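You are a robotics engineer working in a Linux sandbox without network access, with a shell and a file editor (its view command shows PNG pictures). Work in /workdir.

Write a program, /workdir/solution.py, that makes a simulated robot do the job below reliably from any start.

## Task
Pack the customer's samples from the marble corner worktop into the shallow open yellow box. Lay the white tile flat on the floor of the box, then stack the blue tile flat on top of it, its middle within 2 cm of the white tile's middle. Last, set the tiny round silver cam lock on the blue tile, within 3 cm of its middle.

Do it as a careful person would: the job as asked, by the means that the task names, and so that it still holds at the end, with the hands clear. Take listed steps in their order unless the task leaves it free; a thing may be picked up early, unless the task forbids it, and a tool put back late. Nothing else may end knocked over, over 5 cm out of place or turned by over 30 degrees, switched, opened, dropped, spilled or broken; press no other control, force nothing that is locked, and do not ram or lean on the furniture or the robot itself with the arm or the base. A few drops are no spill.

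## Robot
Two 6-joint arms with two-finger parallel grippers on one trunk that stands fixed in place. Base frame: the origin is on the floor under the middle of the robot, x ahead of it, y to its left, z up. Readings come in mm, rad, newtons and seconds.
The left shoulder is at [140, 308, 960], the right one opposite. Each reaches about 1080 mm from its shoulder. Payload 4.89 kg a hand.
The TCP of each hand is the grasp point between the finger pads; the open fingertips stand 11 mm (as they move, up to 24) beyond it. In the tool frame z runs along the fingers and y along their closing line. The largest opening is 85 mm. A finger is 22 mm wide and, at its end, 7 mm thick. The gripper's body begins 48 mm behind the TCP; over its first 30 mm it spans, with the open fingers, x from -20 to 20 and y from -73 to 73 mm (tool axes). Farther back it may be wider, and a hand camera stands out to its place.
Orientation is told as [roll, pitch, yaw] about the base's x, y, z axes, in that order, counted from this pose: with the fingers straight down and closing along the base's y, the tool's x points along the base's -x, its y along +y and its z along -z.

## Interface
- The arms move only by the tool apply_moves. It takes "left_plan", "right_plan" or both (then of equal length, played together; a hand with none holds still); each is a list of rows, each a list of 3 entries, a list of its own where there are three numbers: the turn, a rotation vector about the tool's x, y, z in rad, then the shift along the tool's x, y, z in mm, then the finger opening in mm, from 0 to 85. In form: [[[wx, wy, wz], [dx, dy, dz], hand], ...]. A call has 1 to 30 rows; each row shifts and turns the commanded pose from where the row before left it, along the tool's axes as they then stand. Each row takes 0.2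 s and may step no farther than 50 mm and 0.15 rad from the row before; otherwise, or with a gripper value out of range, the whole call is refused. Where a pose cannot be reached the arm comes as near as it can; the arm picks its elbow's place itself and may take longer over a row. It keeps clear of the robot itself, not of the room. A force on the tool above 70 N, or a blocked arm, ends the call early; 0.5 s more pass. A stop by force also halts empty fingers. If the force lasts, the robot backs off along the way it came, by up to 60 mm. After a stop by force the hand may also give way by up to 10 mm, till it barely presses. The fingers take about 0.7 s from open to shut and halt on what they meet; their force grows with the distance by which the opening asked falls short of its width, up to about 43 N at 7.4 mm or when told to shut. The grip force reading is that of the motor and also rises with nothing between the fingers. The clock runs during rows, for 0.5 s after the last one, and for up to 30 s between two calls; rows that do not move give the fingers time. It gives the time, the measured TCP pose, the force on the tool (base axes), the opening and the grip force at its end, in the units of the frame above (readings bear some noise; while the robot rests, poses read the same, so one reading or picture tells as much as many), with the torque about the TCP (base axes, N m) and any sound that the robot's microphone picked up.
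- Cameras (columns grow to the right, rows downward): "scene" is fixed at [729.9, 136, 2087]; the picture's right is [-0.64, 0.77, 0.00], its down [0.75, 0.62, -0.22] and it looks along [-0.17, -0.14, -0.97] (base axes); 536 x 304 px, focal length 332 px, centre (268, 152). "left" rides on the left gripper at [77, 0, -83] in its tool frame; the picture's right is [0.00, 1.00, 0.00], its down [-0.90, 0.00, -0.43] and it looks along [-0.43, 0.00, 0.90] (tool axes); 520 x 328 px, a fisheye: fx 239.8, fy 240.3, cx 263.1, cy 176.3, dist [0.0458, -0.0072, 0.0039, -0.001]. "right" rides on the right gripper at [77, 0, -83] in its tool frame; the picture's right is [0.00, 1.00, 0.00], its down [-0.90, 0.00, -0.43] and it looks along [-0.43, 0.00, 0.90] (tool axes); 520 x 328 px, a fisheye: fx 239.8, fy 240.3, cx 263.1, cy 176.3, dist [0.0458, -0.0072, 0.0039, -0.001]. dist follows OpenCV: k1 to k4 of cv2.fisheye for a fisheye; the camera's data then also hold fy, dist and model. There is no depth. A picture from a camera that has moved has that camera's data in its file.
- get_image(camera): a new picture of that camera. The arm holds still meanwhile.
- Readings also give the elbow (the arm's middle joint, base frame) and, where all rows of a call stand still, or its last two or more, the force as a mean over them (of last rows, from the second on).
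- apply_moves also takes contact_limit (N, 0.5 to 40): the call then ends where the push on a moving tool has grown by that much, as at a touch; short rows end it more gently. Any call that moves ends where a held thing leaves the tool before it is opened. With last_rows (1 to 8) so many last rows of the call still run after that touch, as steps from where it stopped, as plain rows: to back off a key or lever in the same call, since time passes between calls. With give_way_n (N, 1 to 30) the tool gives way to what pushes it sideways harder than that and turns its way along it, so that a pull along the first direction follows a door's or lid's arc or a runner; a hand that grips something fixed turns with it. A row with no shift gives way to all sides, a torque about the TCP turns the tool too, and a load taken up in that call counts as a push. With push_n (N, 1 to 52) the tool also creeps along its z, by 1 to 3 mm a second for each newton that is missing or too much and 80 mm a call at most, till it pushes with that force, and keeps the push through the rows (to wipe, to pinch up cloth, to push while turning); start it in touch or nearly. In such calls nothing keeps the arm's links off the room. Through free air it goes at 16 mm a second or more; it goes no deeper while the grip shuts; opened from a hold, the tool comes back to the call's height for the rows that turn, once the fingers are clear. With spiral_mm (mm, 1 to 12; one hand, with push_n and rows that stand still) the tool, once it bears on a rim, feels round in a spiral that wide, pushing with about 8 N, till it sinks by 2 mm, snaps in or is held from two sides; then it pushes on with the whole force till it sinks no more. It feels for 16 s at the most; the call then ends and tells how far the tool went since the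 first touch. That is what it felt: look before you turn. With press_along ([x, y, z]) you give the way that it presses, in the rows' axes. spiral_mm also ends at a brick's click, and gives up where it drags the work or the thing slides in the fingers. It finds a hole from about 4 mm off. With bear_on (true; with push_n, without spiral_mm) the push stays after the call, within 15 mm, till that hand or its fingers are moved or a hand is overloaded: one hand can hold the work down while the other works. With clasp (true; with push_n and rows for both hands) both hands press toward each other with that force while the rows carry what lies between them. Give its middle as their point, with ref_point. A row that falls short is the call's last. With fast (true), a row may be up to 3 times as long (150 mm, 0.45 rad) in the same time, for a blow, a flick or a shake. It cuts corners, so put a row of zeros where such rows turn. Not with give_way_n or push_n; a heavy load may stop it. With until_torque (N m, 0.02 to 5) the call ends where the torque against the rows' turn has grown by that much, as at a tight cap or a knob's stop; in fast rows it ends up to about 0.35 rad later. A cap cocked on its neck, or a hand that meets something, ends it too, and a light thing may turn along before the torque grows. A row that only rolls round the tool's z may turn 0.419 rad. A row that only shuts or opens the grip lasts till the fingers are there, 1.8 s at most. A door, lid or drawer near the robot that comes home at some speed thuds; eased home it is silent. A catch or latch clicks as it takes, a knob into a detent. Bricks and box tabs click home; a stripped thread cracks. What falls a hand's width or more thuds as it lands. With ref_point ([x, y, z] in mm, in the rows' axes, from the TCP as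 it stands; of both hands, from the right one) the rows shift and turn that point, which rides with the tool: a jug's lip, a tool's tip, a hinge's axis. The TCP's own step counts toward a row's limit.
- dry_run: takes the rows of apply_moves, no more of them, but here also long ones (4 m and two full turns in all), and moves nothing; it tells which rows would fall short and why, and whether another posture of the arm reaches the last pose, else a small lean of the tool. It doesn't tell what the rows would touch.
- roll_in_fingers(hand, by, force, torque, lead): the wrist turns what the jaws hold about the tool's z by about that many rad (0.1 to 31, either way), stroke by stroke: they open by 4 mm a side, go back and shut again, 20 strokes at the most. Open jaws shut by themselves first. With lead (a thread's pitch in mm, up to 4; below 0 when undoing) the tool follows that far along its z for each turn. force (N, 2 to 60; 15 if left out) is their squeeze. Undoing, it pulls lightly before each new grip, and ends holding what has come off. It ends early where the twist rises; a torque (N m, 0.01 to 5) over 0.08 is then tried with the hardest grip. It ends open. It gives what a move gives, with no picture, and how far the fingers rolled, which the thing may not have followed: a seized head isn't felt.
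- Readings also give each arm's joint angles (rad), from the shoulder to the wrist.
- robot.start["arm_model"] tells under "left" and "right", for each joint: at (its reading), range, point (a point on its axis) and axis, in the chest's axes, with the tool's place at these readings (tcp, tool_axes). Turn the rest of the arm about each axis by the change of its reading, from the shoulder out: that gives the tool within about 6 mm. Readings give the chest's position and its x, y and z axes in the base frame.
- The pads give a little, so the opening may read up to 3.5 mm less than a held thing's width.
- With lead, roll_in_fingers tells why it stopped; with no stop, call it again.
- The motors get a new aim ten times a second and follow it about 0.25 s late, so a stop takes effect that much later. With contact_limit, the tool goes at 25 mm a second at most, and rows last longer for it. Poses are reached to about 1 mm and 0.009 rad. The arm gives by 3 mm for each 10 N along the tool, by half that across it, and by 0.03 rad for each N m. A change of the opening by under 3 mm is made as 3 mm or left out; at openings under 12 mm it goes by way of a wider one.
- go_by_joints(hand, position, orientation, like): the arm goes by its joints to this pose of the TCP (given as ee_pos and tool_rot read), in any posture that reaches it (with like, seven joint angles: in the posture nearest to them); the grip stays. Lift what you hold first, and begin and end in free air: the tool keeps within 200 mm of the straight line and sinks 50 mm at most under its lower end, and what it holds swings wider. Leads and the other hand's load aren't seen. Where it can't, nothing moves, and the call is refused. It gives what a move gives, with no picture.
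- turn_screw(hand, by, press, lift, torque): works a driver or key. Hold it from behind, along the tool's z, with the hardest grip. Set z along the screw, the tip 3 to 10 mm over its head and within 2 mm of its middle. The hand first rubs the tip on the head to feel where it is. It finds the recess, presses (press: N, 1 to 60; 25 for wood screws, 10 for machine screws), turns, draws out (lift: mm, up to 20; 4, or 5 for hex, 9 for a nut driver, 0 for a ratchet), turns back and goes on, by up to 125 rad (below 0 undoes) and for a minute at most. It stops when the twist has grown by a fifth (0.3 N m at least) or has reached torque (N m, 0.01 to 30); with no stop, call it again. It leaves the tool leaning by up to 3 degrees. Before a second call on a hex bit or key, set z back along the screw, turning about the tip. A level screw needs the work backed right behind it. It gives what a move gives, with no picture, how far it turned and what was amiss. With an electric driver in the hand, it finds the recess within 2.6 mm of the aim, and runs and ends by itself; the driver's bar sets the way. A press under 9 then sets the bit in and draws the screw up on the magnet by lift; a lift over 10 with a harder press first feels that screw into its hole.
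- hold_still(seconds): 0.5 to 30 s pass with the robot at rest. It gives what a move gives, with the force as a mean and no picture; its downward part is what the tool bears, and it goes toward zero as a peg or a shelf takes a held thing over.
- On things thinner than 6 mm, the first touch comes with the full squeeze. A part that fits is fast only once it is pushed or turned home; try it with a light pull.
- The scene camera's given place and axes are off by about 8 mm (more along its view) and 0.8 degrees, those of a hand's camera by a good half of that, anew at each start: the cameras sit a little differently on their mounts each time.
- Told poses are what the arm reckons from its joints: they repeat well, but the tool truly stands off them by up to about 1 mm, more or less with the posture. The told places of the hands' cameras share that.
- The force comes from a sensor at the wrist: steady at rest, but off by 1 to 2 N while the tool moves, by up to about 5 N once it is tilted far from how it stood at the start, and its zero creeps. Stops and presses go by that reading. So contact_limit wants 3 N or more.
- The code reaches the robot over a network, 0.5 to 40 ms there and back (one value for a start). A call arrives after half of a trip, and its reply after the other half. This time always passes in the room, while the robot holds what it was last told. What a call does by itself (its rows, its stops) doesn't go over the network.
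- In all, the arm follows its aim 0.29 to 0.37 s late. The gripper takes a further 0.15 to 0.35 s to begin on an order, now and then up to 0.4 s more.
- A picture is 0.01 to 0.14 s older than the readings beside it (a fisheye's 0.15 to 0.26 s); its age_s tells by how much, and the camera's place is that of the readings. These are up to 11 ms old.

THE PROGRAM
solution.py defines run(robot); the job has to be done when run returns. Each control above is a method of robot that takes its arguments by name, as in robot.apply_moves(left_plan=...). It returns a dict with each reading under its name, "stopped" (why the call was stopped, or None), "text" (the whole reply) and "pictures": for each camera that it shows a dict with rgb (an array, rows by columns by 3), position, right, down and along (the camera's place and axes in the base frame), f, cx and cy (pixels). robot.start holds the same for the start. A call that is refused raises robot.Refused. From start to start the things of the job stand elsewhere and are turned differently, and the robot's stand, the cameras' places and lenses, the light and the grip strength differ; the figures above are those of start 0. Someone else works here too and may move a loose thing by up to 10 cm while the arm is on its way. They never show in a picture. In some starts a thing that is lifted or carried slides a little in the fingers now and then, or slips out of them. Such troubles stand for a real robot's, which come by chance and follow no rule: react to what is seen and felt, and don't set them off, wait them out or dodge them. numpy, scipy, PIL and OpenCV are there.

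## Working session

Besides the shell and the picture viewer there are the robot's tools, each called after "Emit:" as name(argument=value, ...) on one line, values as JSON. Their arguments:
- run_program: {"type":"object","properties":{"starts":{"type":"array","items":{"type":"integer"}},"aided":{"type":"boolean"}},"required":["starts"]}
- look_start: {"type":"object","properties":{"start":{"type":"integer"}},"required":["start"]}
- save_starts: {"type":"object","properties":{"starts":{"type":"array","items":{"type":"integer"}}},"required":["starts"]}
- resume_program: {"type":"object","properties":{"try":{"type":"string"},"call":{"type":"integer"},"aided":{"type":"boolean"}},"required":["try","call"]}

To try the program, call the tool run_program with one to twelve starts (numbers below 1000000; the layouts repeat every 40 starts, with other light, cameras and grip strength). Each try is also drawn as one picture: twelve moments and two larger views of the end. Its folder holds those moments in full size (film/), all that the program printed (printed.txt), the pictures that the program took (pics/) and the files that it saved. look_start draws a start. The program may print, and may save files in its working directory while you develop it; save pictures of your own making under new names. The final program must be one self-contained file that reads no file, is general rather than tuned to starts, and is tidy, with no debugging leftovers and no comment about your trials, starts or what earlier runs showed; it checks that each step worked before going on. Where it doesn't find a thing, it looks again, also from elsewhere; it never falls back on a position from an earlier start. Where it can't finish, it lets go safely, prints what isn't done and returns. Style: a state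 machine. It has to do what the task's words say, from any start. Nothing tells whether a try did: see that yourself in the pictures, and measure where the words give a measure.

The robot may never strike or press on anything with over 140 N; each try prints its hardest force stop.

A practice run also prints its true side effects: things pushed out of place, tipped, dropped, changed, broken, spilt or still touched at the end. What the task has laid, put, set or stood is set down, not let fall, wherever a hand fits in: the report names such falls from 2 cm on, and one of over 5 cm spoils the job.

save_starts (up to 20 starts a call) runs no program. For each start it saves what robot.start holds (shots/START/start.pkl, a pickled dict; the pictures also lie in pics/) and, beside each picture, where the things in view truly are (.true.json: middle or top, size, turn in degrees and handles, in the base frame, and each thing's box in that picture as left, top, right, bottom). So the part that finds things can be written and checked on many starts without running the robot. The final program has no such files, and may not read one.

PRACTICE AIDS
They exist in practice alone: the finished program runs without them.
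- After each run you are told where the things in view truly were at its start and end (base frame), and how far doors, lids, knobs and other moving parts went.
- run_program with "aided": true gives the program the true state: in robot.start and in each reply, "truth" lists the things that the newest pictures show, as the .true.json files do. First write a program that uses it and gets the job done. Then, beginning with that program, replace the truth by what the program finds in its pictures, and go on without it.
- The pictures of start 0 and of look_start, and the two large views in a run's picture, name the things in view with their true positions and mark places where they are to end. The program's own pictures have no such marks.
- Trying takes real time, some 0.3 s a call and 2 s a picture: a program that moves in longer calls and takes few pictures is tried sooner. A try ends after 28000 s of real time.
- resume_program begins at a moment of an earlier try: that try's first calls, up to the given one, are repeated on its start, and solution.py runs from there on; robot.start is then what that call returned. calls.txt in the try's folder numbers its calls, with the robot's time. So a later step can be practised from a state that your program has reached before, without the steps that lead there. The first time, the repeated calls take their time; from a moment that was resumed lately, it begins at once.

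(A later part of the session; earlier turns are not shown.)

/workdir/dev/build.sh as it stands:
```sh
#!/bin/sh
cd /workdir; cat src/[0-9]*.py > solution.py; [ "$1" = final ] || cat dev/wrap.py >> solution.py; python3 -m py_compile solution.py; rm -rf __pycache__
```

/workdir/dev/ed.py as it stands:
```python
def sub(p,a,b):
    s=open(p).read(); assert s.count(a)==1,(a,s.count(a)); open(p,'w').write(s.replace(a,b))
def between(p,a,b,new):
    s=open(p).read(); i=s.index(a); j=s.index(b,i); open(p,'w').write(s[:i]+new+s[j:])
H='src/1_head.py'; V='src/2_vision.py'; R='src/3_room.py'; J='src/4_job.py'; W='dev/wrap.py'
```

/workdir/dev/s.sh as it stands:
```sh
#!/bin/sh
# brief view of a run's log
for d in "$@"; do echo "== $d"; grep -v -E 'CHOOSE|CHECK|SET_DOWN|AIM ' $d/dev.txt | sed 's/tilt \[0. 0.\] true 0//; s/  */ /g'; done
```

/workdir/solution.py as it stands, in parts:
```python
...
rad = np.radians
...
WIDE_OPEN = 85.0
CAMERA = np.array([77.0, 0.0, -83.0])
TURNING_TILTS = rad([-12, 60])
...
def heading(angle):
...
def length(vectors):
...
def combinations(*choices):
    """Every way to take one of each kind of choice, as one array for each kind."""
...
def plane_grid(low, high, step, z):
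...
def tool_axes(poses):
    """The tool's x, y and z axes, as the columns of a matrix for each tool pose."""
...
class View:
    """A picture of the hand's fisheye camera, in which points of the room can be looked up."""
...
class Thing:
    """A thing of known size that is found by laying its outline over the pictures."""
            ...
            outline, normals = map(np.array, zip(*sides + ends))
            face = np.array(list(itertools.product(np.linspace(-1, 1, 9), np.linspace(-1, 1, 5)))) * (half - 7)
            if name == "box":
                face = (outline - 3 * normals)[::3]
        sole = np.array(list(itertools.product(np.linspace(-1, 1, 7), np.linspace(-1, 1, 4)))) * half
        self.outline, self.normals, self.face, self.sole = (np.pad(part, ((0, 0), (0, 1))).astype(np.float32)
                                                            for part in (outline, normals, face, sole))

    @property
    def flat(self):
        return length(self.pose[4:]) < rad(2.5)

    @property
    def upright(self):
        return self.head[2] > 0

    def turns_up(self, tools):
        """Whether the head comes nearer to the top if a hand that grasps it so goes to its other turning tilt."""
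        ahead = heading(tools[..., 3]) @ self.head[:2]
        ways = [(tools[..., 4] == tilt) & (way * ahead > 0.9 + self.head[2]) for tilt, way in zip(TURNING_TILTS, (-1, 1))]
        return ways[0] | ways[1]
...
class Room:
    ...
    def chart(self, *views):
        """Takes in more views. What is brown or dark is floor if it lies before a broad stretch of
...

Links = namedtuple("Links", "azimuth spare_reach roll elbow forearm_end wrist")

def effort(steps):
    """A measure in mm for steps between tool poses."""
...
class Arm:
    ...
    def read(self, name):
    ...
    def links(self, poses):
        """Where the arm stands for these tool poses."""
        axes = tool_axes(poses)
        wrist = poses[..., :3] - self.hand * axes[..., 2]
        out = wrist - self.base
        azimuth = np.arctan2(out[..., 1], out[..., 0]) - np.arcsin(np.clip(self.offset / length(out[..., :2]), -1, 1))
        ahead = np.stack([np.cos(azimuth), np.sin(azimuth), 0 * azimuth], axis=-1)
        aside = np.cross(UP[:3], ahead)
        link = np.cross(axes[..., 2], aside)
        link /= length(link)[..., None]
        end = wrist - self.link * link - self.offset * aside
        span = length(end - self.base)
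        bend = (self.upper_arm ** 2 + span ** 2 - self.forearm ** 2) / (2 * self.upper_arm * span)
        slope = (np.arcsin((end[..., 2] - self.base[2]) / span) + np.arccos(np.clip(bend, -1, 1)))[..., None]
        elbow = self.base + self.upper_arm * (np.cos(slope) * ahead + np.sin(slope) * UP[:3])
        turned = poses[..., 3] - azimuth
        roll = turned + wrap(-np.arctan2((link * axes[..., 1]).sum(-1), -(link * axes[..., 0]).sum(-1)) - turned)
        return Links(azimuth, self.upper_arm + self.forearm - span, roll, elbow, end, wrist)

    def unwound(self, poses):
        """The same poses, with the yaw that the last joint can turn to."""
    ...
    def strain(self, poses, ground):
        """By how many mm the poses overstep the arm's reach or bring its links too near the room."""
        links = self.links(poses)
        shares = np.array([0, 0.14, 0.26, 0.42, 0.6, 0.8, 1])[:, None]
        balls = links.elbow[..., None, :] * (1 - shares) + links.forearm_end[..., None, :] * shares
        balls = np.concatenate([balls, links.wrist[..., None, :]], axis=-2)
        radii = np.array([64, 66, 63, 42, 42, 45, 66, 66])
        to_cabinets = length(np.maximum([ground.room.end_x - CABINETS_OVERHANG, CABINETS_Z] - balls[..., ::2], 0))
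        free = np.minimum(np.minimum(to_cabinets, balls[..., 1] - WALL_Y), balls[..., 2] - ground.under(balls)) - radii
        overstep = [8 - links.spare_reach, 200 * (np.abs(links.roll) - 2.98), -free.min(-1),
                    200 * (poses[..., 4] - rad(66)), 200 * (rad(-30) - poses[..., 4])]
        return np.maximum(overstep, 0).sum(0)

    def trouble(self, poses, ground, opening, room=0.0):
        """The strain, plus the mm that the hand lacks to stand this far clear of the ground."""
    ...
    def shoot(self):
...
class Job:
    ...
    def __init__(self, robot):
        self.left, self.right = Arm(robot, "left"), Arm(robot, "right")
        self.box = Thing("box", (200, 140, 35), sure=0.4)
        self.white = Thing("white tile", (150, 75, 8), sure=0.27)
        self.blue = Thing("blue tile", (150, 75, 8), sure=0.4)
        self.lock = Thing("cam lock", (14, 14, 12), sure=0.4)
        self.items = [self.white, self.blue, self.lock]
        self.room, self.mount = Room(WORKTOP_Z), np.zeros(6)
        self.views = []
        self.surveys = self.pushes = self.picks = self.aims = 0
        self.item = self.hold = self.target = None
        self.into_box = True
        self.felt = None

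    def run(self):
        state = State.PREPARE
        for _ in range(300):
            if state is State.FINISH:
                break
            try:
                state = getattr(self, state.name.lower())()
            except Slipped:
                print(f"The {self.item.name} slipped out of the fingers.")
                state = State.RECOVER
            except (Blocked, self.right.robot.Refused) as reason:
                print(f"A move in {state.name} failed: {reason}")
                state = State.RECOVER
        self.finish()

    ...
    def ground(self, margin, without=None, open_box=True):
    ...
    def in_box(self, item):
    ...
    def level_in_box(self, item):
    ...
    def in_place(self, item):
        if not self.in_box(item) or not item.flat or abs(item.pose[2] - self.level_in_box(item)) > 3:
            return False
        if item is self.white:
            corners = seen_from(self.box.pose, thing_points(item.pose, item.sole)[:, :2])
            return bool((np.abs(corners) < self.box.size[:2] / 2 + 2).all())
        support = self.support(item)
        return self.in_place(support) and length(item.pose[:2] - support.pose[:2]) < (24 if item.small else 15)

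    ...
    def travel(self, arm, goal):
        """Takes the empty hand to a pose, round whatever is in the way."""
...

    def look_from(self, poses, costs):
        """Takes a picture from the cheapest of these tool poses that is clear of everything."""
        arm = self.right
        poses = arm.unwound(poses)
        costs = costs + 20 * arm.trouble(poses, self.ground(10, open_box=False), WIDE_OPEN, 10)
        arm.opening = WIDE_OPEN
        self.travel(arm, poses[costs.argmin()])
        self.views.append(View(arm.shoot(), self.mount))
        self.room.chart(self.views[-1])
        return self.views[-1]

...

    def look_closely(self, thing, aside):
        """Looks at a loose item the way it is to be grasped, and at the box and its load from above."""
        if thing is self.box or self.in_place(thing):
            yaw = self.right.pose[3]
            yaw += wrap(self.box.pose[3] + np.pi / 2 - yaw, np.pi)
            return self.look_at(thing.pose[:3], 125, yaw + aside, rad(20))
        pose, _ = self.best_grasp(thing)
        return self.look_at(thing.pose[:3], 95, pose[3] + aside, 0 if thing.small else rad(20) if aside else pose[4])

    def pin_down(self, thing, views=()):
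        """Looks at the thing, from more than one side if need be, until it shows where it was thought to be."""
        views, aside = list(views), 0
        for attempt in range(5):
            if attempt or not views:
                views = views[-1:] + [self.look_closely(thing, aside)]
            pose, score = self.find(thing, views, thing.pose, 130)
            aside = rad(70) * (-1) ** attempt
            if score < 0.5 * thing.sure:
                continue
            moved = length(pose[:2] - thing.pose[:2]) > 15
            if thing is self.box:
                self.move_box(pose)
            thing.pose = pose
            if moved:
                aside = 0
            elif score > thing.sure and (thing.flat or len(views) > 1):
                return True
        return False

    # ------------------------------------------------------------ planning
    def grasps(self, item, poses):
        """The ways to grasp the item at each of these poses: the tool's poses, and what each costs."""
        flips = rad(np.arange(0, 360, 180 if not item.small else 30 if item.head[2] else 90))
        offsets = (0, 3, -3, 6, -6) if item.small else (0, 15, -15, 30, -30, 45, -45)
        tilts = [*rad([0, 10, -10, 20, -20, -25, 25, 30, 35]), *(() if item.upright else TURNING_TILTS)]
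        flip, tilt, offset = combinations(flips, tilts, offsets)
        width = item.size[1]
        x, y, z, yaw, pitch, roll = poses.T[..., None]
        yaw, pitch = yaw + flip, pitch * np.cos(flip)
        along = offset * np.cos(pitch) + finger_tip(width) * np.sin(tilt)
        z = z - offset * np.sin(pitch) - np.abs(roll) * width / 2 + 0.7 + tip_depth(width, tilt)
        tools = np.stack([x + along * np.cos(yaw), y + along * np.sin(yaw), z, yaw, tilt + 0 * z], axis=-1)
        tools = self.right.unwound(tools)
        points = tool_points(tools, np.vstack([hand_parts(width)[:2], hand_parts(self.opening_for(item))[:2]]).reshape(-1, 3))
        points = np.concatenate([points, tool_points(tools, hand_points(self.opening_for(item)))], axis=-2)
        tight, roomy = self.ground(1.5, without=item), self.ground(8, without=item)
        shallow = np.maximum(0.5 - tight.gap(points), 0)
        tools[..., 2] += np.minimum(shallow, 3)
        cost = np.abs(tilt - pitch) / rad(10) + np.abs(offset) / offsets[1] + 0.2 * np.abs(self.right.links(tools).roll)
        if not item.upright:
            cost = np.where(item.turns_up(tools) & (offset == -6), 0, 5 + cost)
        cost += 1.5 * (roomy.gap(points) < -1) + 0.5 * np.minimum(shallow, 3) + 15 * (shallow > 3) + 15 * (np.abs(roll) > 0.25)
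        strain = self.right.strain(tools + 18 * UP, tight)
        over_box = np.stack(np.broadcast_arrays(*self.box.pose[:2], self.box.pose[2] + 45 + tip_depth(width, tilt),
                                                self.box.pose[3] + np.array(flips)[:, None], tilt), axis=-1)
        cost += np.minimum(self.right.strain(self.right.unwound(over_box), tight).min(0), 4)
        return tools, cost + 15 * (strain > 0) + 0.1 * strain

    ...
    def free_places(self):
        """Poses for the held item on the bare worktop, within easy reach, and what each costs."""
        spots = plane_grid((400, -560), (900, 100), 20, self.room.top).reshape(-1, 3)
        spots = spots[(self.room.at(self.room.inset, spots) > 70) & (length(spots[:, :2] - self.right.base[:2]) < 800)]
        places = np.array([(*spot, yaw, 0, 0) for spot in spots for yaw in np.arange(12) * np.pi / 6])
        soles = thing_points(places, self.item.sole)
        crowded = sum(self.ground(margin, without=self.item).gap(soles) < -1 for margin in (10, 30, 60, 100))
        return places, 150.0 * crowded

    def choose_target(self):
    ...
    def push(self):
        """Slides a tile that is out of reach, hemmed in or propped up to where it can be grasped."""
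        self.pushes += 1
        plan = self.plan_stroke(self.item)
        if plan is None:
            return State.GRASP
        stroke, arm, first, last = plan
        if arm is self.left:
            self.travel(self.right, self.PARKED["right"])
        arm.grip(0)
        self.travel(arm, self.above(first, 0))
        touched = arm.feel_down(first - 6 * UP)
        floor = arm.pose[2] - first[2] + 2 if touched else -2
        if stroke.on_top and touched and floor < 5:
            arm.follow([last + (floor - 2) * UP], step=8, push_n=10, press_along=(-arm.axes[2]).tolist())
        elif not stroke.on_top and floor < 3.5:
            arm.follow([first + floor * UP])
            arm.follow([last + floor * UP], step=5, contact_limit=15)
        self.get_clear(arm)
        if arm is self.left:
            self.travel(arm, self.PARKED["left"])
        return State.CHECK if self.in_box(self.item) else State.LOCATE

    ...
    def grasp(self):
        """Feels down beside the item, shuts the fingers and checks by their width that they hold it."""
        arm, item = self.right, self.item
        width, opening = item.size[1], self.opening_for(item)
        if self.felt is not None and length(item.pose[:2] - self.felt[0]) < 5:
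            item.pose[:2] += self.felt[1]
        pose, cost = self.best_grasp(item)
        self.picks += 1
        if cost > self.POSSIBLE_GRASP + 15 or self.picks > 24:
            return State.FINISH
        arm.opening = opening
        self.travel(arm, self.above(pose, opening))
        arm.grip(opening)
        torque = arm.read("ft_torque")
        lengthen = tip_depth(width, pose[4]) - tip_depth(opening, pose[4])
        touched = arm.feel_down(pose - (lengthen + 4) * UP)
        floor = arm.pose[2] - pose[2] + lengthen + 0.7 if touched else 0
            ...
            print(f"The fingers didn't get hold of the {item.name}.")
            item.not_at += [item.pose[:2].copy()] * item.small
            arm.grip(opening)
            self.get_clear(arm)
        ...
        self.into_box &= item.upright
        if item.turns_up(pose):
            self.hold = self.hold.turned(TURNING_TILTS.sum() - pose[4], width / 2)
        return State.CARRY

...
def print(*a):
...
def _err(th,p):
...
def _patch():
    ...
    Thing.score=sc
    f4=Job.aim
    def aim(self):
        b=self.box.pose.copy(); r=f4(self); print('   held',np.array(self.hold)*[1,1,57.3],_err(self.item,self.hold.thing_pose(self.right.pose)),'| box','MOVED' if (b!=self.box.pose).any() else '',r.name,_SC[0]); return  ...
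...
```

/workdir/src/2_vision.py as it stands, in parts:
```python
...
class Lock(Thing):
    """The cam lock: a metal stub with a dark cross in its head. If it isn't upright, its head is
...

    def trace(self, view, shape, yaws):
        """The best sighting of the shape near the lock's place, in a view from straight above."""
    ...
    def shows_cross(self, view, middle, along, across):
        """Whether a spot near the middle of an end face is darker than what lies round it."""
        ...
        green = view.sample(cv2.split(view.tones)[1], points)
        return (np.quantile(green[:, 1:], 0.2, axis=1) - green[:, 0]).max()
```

```bash
cd /workdir; cat > /tmp/e.py <<'E'
exec(open('dev/ed.py').read())
sub(V,"        return (np.quantile(green[:, 1:], 0.2, axis=1) - green[:, 0]).max()","        return (np.quantile(green[:, 1:], 0.2, axis=1) - green[:, 0]).max() > 0.1")
sub(J,'Thing("cam lock"','Lock("cam lock"')
# arm model
sub(R,'"azimuth spare_reach roll elbow forearm_end wrist"','"azimuth spare_reach roll elbow forearm_end housing wrist"')
sub(R,'''        return Links(azimuth, self.upper_arm + self.forearm - span, roll, elbow, end, wrist)''','''        housing = wrist - (self.link + 20) * link
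        return Links(azimuth, self.upper_arm + self.forearm - span, roll, elbow, end, housing, wrist)''')
sub(R,'''links.wrist[..., None, :]], axis=-2)
        radii = np.array([64, 66, 63, 42, 42, 45, 66, 66])''','''np.stack([links.housing, links.wrist], axis=-2)], axis=-2)
        radii = np.array([64, 66, 63, 42, 42, 45, 66, 65, 66])''')
between(J,'''    def look_from(''','''    def look_closely(''','''    def move_to_best(self, poses, costs):
        """Takes the open right hand to the cheapest of these poses that is clear of everything."""
        arm = self.right
        poses = arm.unwound(poses)
        costs = costs + 60 * arm.trouble(poses, self.ground(10, open_box=False), WIDE_OPEN, 10)
        arm.opening = WIDE_OPEN
        self.travel(arm, poses[costs.argmin()])

    def point_at(self, spot, distance, yaw, tilt):
        """Points the hand at the spot, as nearly in the asked way as it can."""
        turns, tilts = rad([0, 25, -25, 50, -50, 90, -90, 135, -135, 180]), np.r_[tilt, rad([0, 15, 25, 35, 45])]
        scale, turn, tilts, short = combinations((1, 0.85, 0.7), turns, tilts, (0, 40, 80, 140))
        toward_base = self.right.base[:2] - spot[:2]
        places = spot[:2] + short[:, None] * toward_base / length(toward_base)
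        poses = np.column_stack([places, spot[2] + 0 * short, yaw + turn, tilts])
        poses[:, :3] -= (distance * scale)[:, None] * tool_axes(poses)[..., 2]
        self.move_to_best(poses, 30 * np.abs(turn) + 60 * np.abs(tilts - tilt) + 80 * (1 - scale) + 0.7 * short)

    def look(self):
        self.views.append(View(self.right.shoot(), self.mount))
        self.room.chart(self.views[-1])
        return self.views[-1]

    def look_at(self, spot, distance, yaw, tilt):
        self.point_at(spot, distance, yaw, tilt)
        return self.look()

    def look_along(self, spot, *directions):
        """Takes a picture with the camera close to the spot, in one of these directions from it."""
        which, yaw, tilt, distance = combinations(range(len(directions)), rad(np.arange(0, 360, 15)),
                                                  rad([0, 15, 30, 45]), (105, 115, 130, 150, 180))
        outward = np.array(directions)[which.astype(int)]
        poses = self.right.unwound(np.column_stack([spot + distance[:, None] * outward, yaw, tilt]))
        axes = tool_axes(poses)
        poses[:, :3] -= axes @ CAMERA
        down, aside, _ = np.einsum("ni,nij->jn", outward, axes)
        out_of_sight = (np.abs(aside) > 0.35) | (np.abs(down - 0.35) > 0.4)
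        self.move_to_best(poses, distance + 0.05 * effort(poses - self.right.pose) + 200 * out_of_sight)
        return self.look()

''')
sub(J,'''            if moved:
                aside = 0
            elif score > thing.sure and (thing.flat or len(views) > 1):
                return True
        return False
''','''            if thing is self.lock and self.inspect_lock():
                return True
            if moved:
                aside = 0
            elif score > thing.sure and (len(views) > 1 or thing.flat and thing is not self.lock):
                return True
        return False

    def inspect_lock(self):
        """Looks from close by where exactly the lock is and where its head points; tells whether it showed."""
        lock, (x, y, z) = self.lock, np.eye(3)
        view = self.look_along(lock.middle, z)
        standing = lock.trace(view, lock.STANDING, [np.pi])
        lying = lock.trace(view, lock.LYING, rad(np.arange(0, 180, 10)))
        on_side = lying.score > standing.score - 0.24
        pose, score = lying if on_side else standing
        if score < (0.55 if on_side else 0.7):
            return False
        lock.pose = pose
        lock.upright = not on_side and lock.shows_cross(view, lock.middle + 6 * z, x, y)
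        if on_side:
            end = np.r_[heading(pose[3]), 0]
            view = self.look_along(lock.middle, (z + end) / np.sqrt(2), (z - end) / np.sqrt(2))
            end *= np.sign((view.eye - lock.middle) @ end)
            head = end if lock.shows_cross(view, lock.middle + z + 5.5 * end, z, np.cross(z, end)) else -end
            lock.pose[3] = np.arctan2(head[1], head[0])
        return True
''')
sub(V,'''    def trace(self''','''    @property
    def middle(self):
        return self.pose[:3] + [0, 0, self.size[2] / 2]

    def trace(self''')
between(J,'''        flips = rad(np.arange(0, 360''','''        width = item.size[1]
''','''        flips = rad(np.arange(0, 360, 180 if not item.small else 30 if item.upright else 90))
        offsets = (0, 3, -3, 6, -6) if item.small else (0, 15, -15, 30, -30, 45, -45)
        options = combinations(flips, rad([0, 10, -10, 20, -20, -25, 25, 30, 35]), offsets)
        if not item.upright:
            # From these two grasps, going to the other turning tilt brings the head up.
            options = np.c_[options, [(np.pi, 0), TURNING_TILTS, (-6, -6)]]
        flip, tilt, offset = options
''')
between(J,'''        if not item.upright:
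            cost = np.where''','''        cost += 1.5 * (roomy''','''        cost = np.where(np.isin(tilt, TURNING_TILTS), tilt - 8, cost)
''')
sub(J,'''        if item.turns_up(pose):
''','''        if pose[4] in TURNING_TILTS:
''')
sub(J,'''        if not self.in_box(item) or not item.flat or abs(item.pose[2] - self.level_in_box(item)) > 3:
''','''        if not (self.in_box(item) and item.flat and item.upright) or abs(item.pose[2] - self.level_in_box(item)) > 3:
''')
sub(J,'''        spots = plane_grid((400, -560), (900, 100)''','''        spots = plane_grid((400, -520), (900, 100)''')
sub(J,'''        return places, 150.0 * crowded
''','''        where_it_was = length(places[:, :2] - self.item.pose[:2]) < 50
        return places, 150.0 * (crowded + where_it_was)
''')
sub(J,'range(300)','range(600)')
sub(J,'self.picks > 24','self.picks > 60')
sub(J,'''            self.travel(self.right, self.PARKED["right"])
        except''','''            if self.box.pose is None:
                self.travel(self.right, self.PARKED["right"])
            else:
                self.point_at(self.box.pose[:3], 150, self.right.pose[3], rad(20))
        except''')
sub(W,'''    f4=Job.aim
''','''    f6=Job.inspect_lock; f7=Lock.trace; _TR=[]
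    def trace(self,*a): r=f7(self,*a); _TR.append(r.score); return r
    Lock.trace=trace
    def il(self):
        r=f6(self); print(f'   inspect v{len(_LOG)-1}',r,f'{_TR[-2]:.2f} {_TR[-1]:.2f} up',self.lock.upright,np.degrees(self.lock.pose[3]).round(),_err(self.lock,self.lock.pose)); return r
    Job.inspect_lock=il
    f4=Job.aim
''')
E
python3 /tmp/e.py
cat > dev/probe_turn.py <<'E'

_run=run
def run(robot):
    """tips the lock over once or twice, then lets the job go on"""
    rng=np.random.default_rng(int(abs(robot.start['right_ee_pos'][0]*10))); n=[rng.integers(1,3)]
    g=Job.grasp
    def grasp(self):
        if self.item is self.lock and n[0]>0:
            n[0]-=1; print('The probe tips it')
            if self.lock.upright: self.lock.pose[3]=rng.uniform(0,6.28)
            else: self.lock.pose[3]+=np.pi
            self.lock.upright=False
        return g(self)
    Job.grasp=grasp
    _run(robot)
E
dev/build.sh; cat dev/probe_turn.py >> solution.py
```

```text
(no output)
```

Emit:
run_program(starts=[2,5,8,9,11,14,16,18], aided=true)

```text
start 2: the program ran to its end; ended at 321 s after 212 calls; force stops 0; side effects: none; picture: runs/025_start2/film.png
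truly, at the start (base frame, mm): wall tile middle [930.0, 65.0, 934.0], turned 130.0 degrees; kit tray top [665.0, -436.0, 934.0], turned 137.0 degrees; wall tile middle [1001.0, -116.0, 934.0], turned -90.0 degrees; cam lock middle [865.0, -260.0, 936.0], turned 135.0 degrees; kit tray middle [665.0, -436.0, 947.0], turned 137.0 degrees
truly, at the end (base frame, mm): wall tile middle [665.0, -438.0, 938.0], turned 47.0 degrees; kit tray top [665.0, -436.0, 934.0], turned 137.0 degrees; wall tile middle [664.0, -438.0, 946.0], turned -133.0 degrees; cam lock middle [664.0, -439.0, 956.0], turned 78.0 degrees; kit tray middle [665.0, -436.0, 947.0], turned 137.0 degrees; left base top drawer middle [647.0, -344.0, 787.0], slid to 0.0 (shut 0.0, open 380.0)
truly, parts that move: left base top drawer slides from 0 (shut) to 380 (open) mm: 0 at the start, 0 to 0 on the way, 0 at the end
The probe tips it / Both tiles and the cam lock are packed. | cpu 37 pushes 0 surveys 1 end 512.0

start 5: the program ran to its end; ended at 373 s after 224 calls; force stops 0; side effects: none; picture: runs/025_start5/film.png
truly, at the start (base frame, mm): wall tile middle [1025.0, 45.0, 934.0], turned 62.0 degrees; kit tray top [529.0, -309.0, 934.0], turned 57.0 degrees; wall tile middle [750.0, -206.0, 934.0], turned -90.0 degrees; cam lock middle [683.0, -459.0, 936.0], turned -153.0 degrees; kit tray middle [529.0, -309.0, 947.0], turned 57.0 degrees; left base top drawer middle [498.0, -343.0, 787.0], slid to 0.0 (shut 0.0, open 380.0); hinge plate middle [695.0, -448.0, 1412.0], turned -176.0 degrees
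truly, at the end (base frame, mm): wall tile middle [529.0, -311.0, 938.0], turned -33.0 degrees; kit tray top [529.0, -309.0, 934.0], turned 57.0 degrees; wall tile middle [528.0, -312.0, 946.0], turned -33.0 degrees; cam lock middle [528.0, -312.0, 956.0], turned -4.0 degrees; kit tray middle [529.0, -309.0, 947.0], turned 57.0 degrees; left base top drawer middle [498.0, -343.0, 787.0], slid to 0.0 (shut 0.0, open 380.0); hinge plate middle [695.0, -448.0, 1412.0], turned -176.0 degrees; faucet carton middle [993.0, -390.0, 1005.0], turned 171.0 degrees; hinge plate middle [697.0, -515.0, 1412.0], turned -180.0 degrees
truly, parts that move: left base top drawer slides from 0 (shut) to 380 (open) mm: 0 at the start, 0 to 0 on the way, 0 at the end; left base middle drawer slides from 0 (shut) to 380 (open) mm: 0 at the start, 0 to 0 on the way, 0 at the end
The probe tips it / The probe tips it / Both tiles and the cam lock are packed. | cpu 42 pushes 1 surveys 1 end 362.0

start 8: the program ran to its end; ended at 332 s after 226 calls; force stops 0; side effects: none; picture: runs/025_start8/film.png
truly, at the start (base frame, mm): wall tile middle [947.0, 44.0, 934.0], turned -105.0 degrees; kit tray top [698.0, -280.0, 934.0], turned 147.0 degrees; wall tile middle [849.0, -77.0, 934.0], turned -90.0 degrees; cam lock middle [667.0, -456.0, 936.0], turned -10.0 degrees; kit tray middle [698.0, -280.0, 947.0], turned 147.0 degrees; hinge plate middle [745.0, -448.0, 1412.0], turned -176.0 degrees
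truly, at the end (base frame, mm): kit tray top [698.0, -280.0, 934.0], turned 147.0 degrees; wall tile middle [702.0, -281.0, 946.0], turned -123.0 degrees; cam lock middle [702.0, -281.0, 956.0], turned -3.0 degrees; kit tray middle [698.0, -280.0, 947.0], turned 147.0 degrees; left base top drawer middle [548.0, -343.0, 787.0], slid to 0.0 (shut 0.0, open 380.0); faucet carton middle [1081.0, -390.0, 1005.0], turned 171.0 degrees; hinge plate middle [745.0, -448.0, 1412.0], turned -176.0 degrees
truly, parts that move: left base top drawer slides from 0 (shut) to 380 (open) mm: 0 at the start, 0 to 0 on the way, 0 at the end
The blue tile slipped out of the fingers. / The probe tips it / Both tiles and the cam lock are packed. | cpu 42 pushes 0 surveys 1 end 412.0

start 9: the program ran to its end; ended at 261 s after 165 calls; force stops 0; side effects: none; picture: runs/025_start9/film.png
truly, at the start (base frame, mm): wall tile middle [839.0, 84.0, 934.0], turned -20.0 degrees; kit tray top [742.0, -361.0, 934.0], turned -27.0 degrees; wall tile middle [839.0, -159.0, 934.0], turned -90.0 degrees; cam lock middle [772.0, -219.0, 936.0], turned -38.0 degrees; kit tray middle [742.0, -361.0, 947.0], turned -27.0 degrees
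truly, at the end (base frame, mm): wall tile middle [743.0, -361.0, 938.0], turned 62.0 degrees; kit tray top [742.0, -361.0, 934.0], turned -27.0 degrees; wall tile middle [744.0, -359.0, 946.0], turned -117.0 degrees; cam lock middle [745.0, -359.0, 956.0], turned -132.0 degrees; kit tray middle [742.0, -361.0, 947.0], turned -27.0 degrees; faucet carton middle [1042.0, -351.0, 1005.0], turned 171.0 degrees; left base top drawer middle [597.0, -344.0, 787.0], slid to 0.0 (shut 0.0, open 380.0)
truly, parts that move: left base top drawer slides from 0 (shut) to 380 (open) mm: 0 at the start, 0 to 0 on the way, 0 at the end; right sink cupboard door turns from 0 (shut) to 100 (open) degrees: 0 at the start, 0 to 0 on the way, 0 at the end
The probe tips it / Both tiles and the cam lock are packed. | cpu 31 pushes 0 surveys 1 end 462.0

start 11: the program ran to its end; ended at 231 s after 152 calls; force stops 0; side effects: none; picture: runs/025_start11/film.png
truly, at the start (base frame, mm): wall tile middle [940.0, 76.0, 934.0], turned -96.0 degrees; kit tray top [691.0, -342.0, 934.0], turned -166.0 degrees; wall tile middle [786.0, -154.0, 934.0], turned -90.0 degrees; cam lock middle [599.0, -183.0, 936.0], turned 33.0 degrees; kit tray middle [691.0, -342.0, 947.0], turned -166.0 degrees
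truly, at the end (base frame, mm): wall tile middle [693.0, -343.0, 938.0], turned 105.0 degrees; kit tray top [691.0, -342.0, 934.0], turned -166.0 degrees; wall tile middle [695.0, -343.0, 946.0], turned -77.0 degrees; cam lock middle [696.0, -343.0, 956.0], turned -4.0 degrees; kit tray middle [691.0, -342.0, 947.0], turned -166.0 degrees; left base top drawer middle [597.0, -344.0, 787.0], slid to 0.0 (shut 0.0, open 380.0); faucet carton middle [1042.0, -349.0, 1005.0], turned 171.0 degrees; hinge plate middle [795.0, -448.0, 1412.0], turned -176.0 degrees
truly, parts that move: left base top drawer slides from 0 (shut) to 380 (open) mm: 0 at the start, 0 to 0 on the way, 0 at the end
The probe tips it / The probe tips it / Both tiles and the cam lock are packed. | cpu 29 pushes 0 surveys 1 end 462.0

start 14: the program ran to its end; ended at 329 s after 215 calls; force stops 0; side effects: none; picture: runs/025_start14/film.png
truly, at the start (base frame, mm): wall tile middle [833.0, 43.0, 934.0], turned 159.0 degrees; kit tray top [561.0, -418.0, 934.0], turned 127.0 degrees; wall tile middle [862.0, -118.0, 934.0], turned -90.0 degrees; cam lock middle [800.0, -209.0, 936.0], turned -105.0 degrees; kit tray middle [561.0, -418.0, 947.0], turned 127.0 degrees
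truly, at the end (base frame, mm): wall tile middle [561.0, -418.0, 938.0], turned -143.0 degrees; kit tray top [561.0, -418.0, 934.0], turned 128.0 degrees; wall tile middle [563.0, -418.0, 946.0], turned -142.0 degrees; cam lock middle [563.0, -418.0, 956.0], turned 68.0 degrees; kit tray middle [561.0, -418.0, 947.0], turned 128.0 degrees; left base top drawer middle [598.0, -343.0, 787.0], slid to 0.0 (shut 0.0, open 380.0)
truly, parts that move: left base top drawer slides from 0 (shut) to 380 (open) mm: 0 at the start, 0 to 0 on the way, 0 at the end
The probe tips it / The probe tips it / Both tiles and the cam lock are packed. | cpu 37 pushes 0 surveys 1 end 464.0

start 16: the program ran to its end; ended at 326 s after 209 calls; force stops 0; side effects: none; picture: runs/025_start16/film.png
truly, at the start (base frame, mm): wall tile middle [905.0, 48.0, 934.0], turned 108.0 degrees; kit tray top [546.0, -226.0, 934.0], turned 159.0 degrees; wall tile middle [802.0, -159.0, 934.0], turned -90.0 degrees; cam lock middle [668.0, -390.0, 936.0], turned -14.0 degrees; kit tray middle [546.0, -226.0, 947.0], turned 159.0 degrees; left base top drawer middle [598.0, -343.0, 787.0], slid to 0.0 (shut 0.0, open 380.0)
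truly, at the end (base frame, mm): wall tile middle [548.0, -227.0, 938.0], turned 69.0 degrees; kit tray top [546.0, -226.0, 934.0], turned 159.0 degrees; wall tile middle [548.0, -227.0, 946.0], turned -111.0 degrees; cam lock middle [549.0, -229.0, 956.0], turned -93.0 degrees; kit tray middle [546.0, -226.0, 947.0], turned 159.0 degrees; left base top drawer middle [598.0, -343.0, 787.0], slid to 0.0 (shut 0.0, open 380.0)
truly, parts that move: left base top drawer slides from 0 (shut) to 380 (open) mm: 0 at the start, 0 to 0 on the way, 0 at the end
The probe tips it / The probe tips it / Both tiles and the cam lock are packed. | cpu 37 pushes 0 surveys 1 end 462.0

start 18: the program ran to its end; ended at 1147 s after 1027 calls; force stops 2, the hardest at 308 N; side effects: faucet box was pushed out of place; unit wall d door is still touched; pressed on counter with the arm or base; pressed on unit wall d door with the arm or base; picture: runs/025_start18/film.png
truly, at the start (base frame, mm): wall tile middle [964.0, 36.0, 934.0], turned -82.0 degrees; kit tray top [475.0, -219.0, 934.0], turned 172.0 degrees; wall tile middle [717.0, -276.0, 934.0], turned -90.0 degrees; cam lock middle [665.0, -459.0, 936.0], turned -112.0 degrees; kit tray middle [475.0, -219.0, 947.0], turned 172.0 degrees; left base top drawer middle [498.0, -343.0, 787.0], slid to 0.0 (shut 0.0, open 380.0)
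truly, at the end (base frame, mm): wall tile middle [476.0, -195.0, 938.0], turned -92.0 degrees; kit tray top [475.0, -178.0, 934.0], turned 178.0 degrees; wall tile middle [477.0, -182.0, 946.0], turned -97.0 degrees; left base top drawer middle [498.0, -343.0, 787.0], slid to 0.0 (shut 0.0, open 380.0); faucet carton middle [1072.0, -409.0, 1005.0], turned -179.0 degrees; kit tray middle [475.0, -178.0, 947.0], turned 178.0 degrees; hinge plate middle [697.0, -515.0, 1412.0], turned -180.0 degrees; hinge plate middle [695.0, -448.0, 1412.0], turned -176.0 degrees
truly, parts that move: left base top drawer slides from 0 (shut) to 380 (open) mm: 0 at the start, 0 to 0 on the way, 0 at the end
 row 2 (right hand) / A move in CHECK failed: stopped in row 2 (right hand) / A move in CHECK failed: stopped in row 2 (right hand) / A move in CHECK failed: stopped in row 2 (right hand) / A move in CHECK failed: stopped in row 2 (right hand) / A move in CHECK failed: stopped in row 2 (right hand) / A move in CHECK failed: stopped in row 2 (right hand) / A move in CHECK failed: stopped in row 1 (right hand) / A move in CHECK failed: stopped in row 2 (right hand) / A move in CHECK failed: stopped in row 2 (right hand) / A move in CHECK failed: stopped in row 2 (right hand) / A move in CHECK failed: stopped in row 2 (right hand) / A move in CHECK failed: stopped in row 1 (right hand) / A move in CHECK failed: stopped in row 2 (right hand) / A move in CHECK failed: stopped in row 2 (right hand) / A move in CHECK failed: stopped in row 2 (right hand) / A move in CHECK failed: stopped in row 2 (right hand) / A move in CHECK failed: stopped in row 2 (right hand) / A move in CHECK failed: stopped in row 2 (right hand) / A move in CHECK failed: stopped in row 2 (right hand) / A move in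 CHECK failed: stopped in row 2 (right hand) / A move in CHECK failed: stopped in row 2 (right hand) / A move in CHECK failed: stopped in row 2 (right hand) / A move in CHECK failed: stopped in row 2 (right hand) / A move in CHECK failed: stopped in row 2 (right hand) / A move in CHECK failed: stopped in row 2 (right hand) / A move in CHECK failed: stopped in row 2 (right hand) / A move in CHECK failed: stopped in row 2 (right hand) / A move in CHECK failed: stopped in row 2 (right hand) / A move in CHECK failed: stopped in row 2 (right hand) / A move in CHECK failed: stopped in row 1 (right hand) / A move in CHECK failed: stopped in row 1 (right hand) / A move in CHECK failed: stopped in row 2 (right hand) / A move in CHECK failed: stopped in row 2 (right hand) / A move in CHECK failed: stopped in row 1 (right hand) / A move in CHECK failed: stopped in row 1 (right hand) / A move in CHECK failed: stopped in row 2 (right hand) / A move in CHECK failed: stopped in row 2 (right hand) / A move in CHECK failed: stopped in row 2 (right hand) / A move in CHECK failed: stopped in row 2 (right hand) / A move in CHECK failed: stopped in row 1 (right hand) / A move in CHECK failed: stopped in row 2 (right hand) / A move in CHECK failed: stopped in row 2 (right hand) / The hand couldn't draw back all the way: stopped in r / Not packed as asked: cam lock. | cpu 156 pushes 1 surveys 1 end 362.0
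```

```bash
cd /workdir; dev/s.sh runs/025_start18 | cut -c1-170 | head -90
```

```text
== runs/025_start18
 0.0 PREPARE 
 3.4 SURVEY 
 37.0 find box v9 n10 0.71 [ 475.8 -218.5 931.4] err [-0.7 -0.6 1.9] -0.0 
 37.0 find white tile v9 n10 0.39 [963.8 37. 931.4] err [-0. 1. 1.4] 0.0 
 37.0 find blue tile v9 n10 0.56 [ 717.3 -275.6 931.4] err [0.3 0.4 1.4] -0.3 
 37.0 find cam lock v9 n10 0.76 [ 665.9 -458.1 931.4] err [0.5 1.2 1.4] 0.0 
 37.0 LOCATE WHITE 
 48.0 find white tile v10 n1 0.56 [963.7 37.3 931.4] err [-0.1 1.3 1.4] 0.4 
 48.0 GRASP WHITE 
 52.4 feel True F 2.1 9.7 above end; pose [956.4 36.5 952.6] [188.5 35. ]
 52.4 A finger came down on the white tile or on something beside it.
 53.2 LOCATE WHITE 
 55.5 truth white [964.0, 36.0, 934.0] -> [891.0, 58.0, 934.0] -84.0 tilt 0
 55.5 find white tile v11 n1 0.14 [888.7 59.6 931.4] err [-2.2 1.9 1.4] -0.4 
 63.6 find white tile v12 n2 0.55 [890.2 59.4 931.4] err [-0.7 1.4 1.4] 0.4 
 63.6 GRASP WHITE 
 68.6 feel True F 1.8 2.2 above end; pose [885.6 59.4 943.8] [ 6.2 -20. ]
 70.6 CARRY WHITE 
 83.3 feel True F 2.1 6.1 above end; pose [ 470.8 -218.9 952.3] [ -8. -20.2]
 90.6 truth white [478.0, -221.0, 979.0] -> [476.0, -220.0, 938.0] -98.0 tilt 0
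 90.6 find box v14 n1 0.60 [ 475.9 -219. 931.4] err [-0.9 -0.1 1.9] 0.1 
 90.6 find white tile v14 n1 0.46 [ 477.1 -219. 935.4] err [0.9 1.1 1.4] -0.9 
 90.6 LOCATE BLUE 
 97.2 find blue tile v15 n1 0.84 [ 717.8 -275.2 931.4] err [0.8 0.8 1.4] 0.2 
 97.2 GRASP BLUE 
 103.8 feel True F 0.8 2.2 above end; pose [ 718.3 -275.6 940.7] [0.1 0.1]
 106.0 CARRY BLUE 
 115.0 feel True F -1.6 6.4 above end; pose [ 476.6 -219.2 957.3] [-7.7 -0.1]
 122.0 truth blue [476.0, -220.0, 978.0] -> [476.0, -220.0, 946.0] -98.0 tilt 0
 122.0 find box v17 n1 0.60 [ 475.6 -218.7 931.4] err [-0.5 -0.4 1.9] -0.2 
 122.0 find blue tile v17 n1 0.79 [ 477.4 -219.8 943.4] err [1.3 0.4 1.4] -0.2 
 122.0 LOCATE CAM 
 127.0 find cam lock v18 n1 0.75 [ 666.2 -457.5 931.4] err [0.5 1.9 1.4] 0.0 
 130.4 inspect v19 True 0.82 0.46 up True 180.0 err [0.7 1.5 1.4] 0.0 
 130.4 GRASP CAM 
 130.4 The probe tips it
 137.2 feel True F -1.6 2.3 above end; pose [ 680.1 -462.4 951. ] [-21.6 60. ]
 139.2 CARRY CAM aside
 145.9 feel True F 2.1 8.2 above end; pose [ 711.7 -454.8 957.9] [-30.2 -11.5]
 152.1 find box v20 n1 0.60 [ 475.6 -218.7 931.4] err [-0.6 -0.4 1.9] -0.1 
 152.1 find blue tile v20 n1 0.82 [ 477.1 -219.9 943.4] err [1.1 0.2 1.4] -0.3 
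 162.9 truth lock [665.0, -459.0, 936.0] -> [719.0, -459.0, 937.0] -121.0 tilt 90
 162.9 find cam lock v21 n1 0.54 [ 719.7 -458.7 931.4] err [0.4 0.6 0.4] 0.0 tilt [0. 0.] true 90
 168.1 inspect v23 True 0.55 0.72 up False 150.0 err [0.1 0.4 0.4] 0.0 tilt [0. 0.] true 90
 168.1 LOCATE CAM 
 175.8 find cam lock v24 n1 0.54 [ 720.8 -459.4 931.4] err [1.7 0.6 0.4] 0.0 tilt [0. 0.] true 90
 181.7 inspect v26 True 0.60 0.66 up False 150.0 err [0.1 1. 0.4] 0.0 tilt [0. 0.] true 90
 181.7 GRASP CAM 
 181.7 The probe tips it
 191.1 feel True F 0.8 2.2 above end; pose [ 729.3 -463.4 954.4] [150.1 -12.2]
 194.0 CARRY CAM aside
 201.1 STOP row 5 (right hand): the arm was blocked (forearm on [749.4, -493.8, 979.6] [ -0.8 61.1 149.2] w 14.1 was 14.1 F [-0.9, 0.7, 5.1]
 201.1 RECOVER CAM aside
 203.8 STOP row 7 (right hand): the arm was blocked (forearm on [750.1, -495.9, 982.0] [ -1. 61.9 148.4] w 14.1 was 14.1 F [-0.9, 0.4, 5.3]
 203.8 A move in RECOVER failed: stopped in row 7 (right hand): the arm was blocked (forearm on something outside); the commanded pose is now the measured one
 203.8 RECOVER CAM aside
 205.6 STOP row 7 (right hand): the arm was blocked (forearm on [750.9, -496.1, 974.4] [ -0.1 62.9 148.1] w 14.1 was 14.1 F [-1.1, 1.0, 5.3]
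 205.6 A move in RECOVER failed: stopped in row 7 (right hand): the arm was blocked (forearm on something outside); the commanded pose is now the measured one
 205.6 RECOVER CAM aside
 207.4 STOP row 3 (right hand): the arm was blocked (forearm on [751.8, -497.4, 990.5] [ -0.8 63.9 147.4] w 14.1 was 14.1 F [-1.3, 1.0, 5.1]
 207.4 A move in RECOVER failed: stopped in row 3 (right hand): the arm was blocked (forearm on something outside); the commanded pose is now the measured one
 207.4 RECOVER CAM aside
 210.0 STOP row 7 (right hand): the arm was blocked (forearm on [752.7, -498.2, 994.4] [ -1. 64.6 146.7] w 14.1 was 14.1 F [-0.3, 1.1, 5.3]
 210.0 A move in RECOVER failed: stopped in row 7 (right hand): the arm was blocked (forearm on something outside); the commanded pose is now the measured one
 210.0 RECOVER CAM aside
 212.5 STOP row 7 (right hand): the arm was blocked (forearm on [753.8, -498.8, 999.0] [ -0.1 65.5 146.7] w 14.1 was 14.1 F [-1.2, 1.3, 5.7]
 212.5 A move in RECOVER failed: stopped in row 7 (right hand): the arm was blocked (forearm on something outside); the commanded pose is now the measured one
 212.5 RECOVER CAM aside
 215.1 STOP row 7 (right hand): the arm was blocked (forearm on [755.0, -499.3, 1002.0] [ -0.9 66.3 145.9] w 14.1 was 14.1 F [-1.2, 0.4, 6.1]
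 215.1 A move in RECOVER failed: stopped in row 7 (right hand): the arm was blocked (forearm on something outside); the commanded pose is now the measured one
 215.1 RECOVER CAM aside
 217.7 STOP row 7 (right hand): the arm was blocked (forearm on [755.6, -500.2, 1006.6] [ -1.1 67.2 144.6] w 14.1 was 14.1 F [-0.7, 1.0, 5.5]
 217.7 A move in RECOVER failed: stopped in row 7 (right hand): the arm was blocked (forearm on something outside); the commanded pose is now the measured one
 217.7 RECOVER CAM aside
 220.3 STOP row 7 (right hand): the arm was blocked (forearm on [756.5, -501.7, 1010.0] [ -0.3 68. 144.3] w 14.1 was 14.1 F [-1.3, 1.3, 5.3]
 220.3 A move in RECOVER failed: stopped in row 7 (right hand): the arm was blocked (forearm on something outside); the commanded pose is now the measured one
 220.3 RECOVER CAM aside
 222.9 STOP row 7 (right hand): the arm was blocked (forearm on [757.0, -502.8, 1014.2] [ -1.8 69.2 142.3] w 14.1 was 14.1 F [-0.8, 1.5, 5.4]
 222.9 A move in RECOVER failed: stopped in row 7 (right hand): the arm was blocked (forearm on something outside); the commanded pose is now the measured one
 222.9 RECOVER CAM aside
 225.4 STOP row 7 (right hand): the arm was blocked (forearm on [758.5, -502.4, 1019.1] [ -1.2 70.1 141.3] w 14.1 was 14.1 F [-1.0, 1.1, 5.6]
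 225.4 A move in RECOVER failed: stopped in row 7 (right hand): the arm was blocked (forearm on something outside); the commanded pose is now the measured one
 225.4 RECOVER CAM aside
 228.1 STOP row 7 (right hand): the arm was blocked (forearm on [759.3, -503.5, 1021.1] [ -1.5 70.6 139.9] w 14.1 was 14.1 F [-1.3, 1.3, 6.0]
 228.1 A move in RECOVER failed: stopped in row 7 (right hand): the arm was blocked (forearm on something outside); the commanded pose is now the measured one
 228.1 RECOVER CAM aside
 230.7 STOP row 7 (right hand): the arm was blocked (forearm on [759.7, -503.9, 1025.5] [ -0.9 71.5 139. ] w 14.1 was 14.1 F [-0.6, 1.2, 6.2]
 230.7 A move in RECOVER failed: stopped in row 7 (right hand): the arm was blocked (forearm on something outside); the commanded pose is now the measured one
 230.7 RECOVER CAM aside
```

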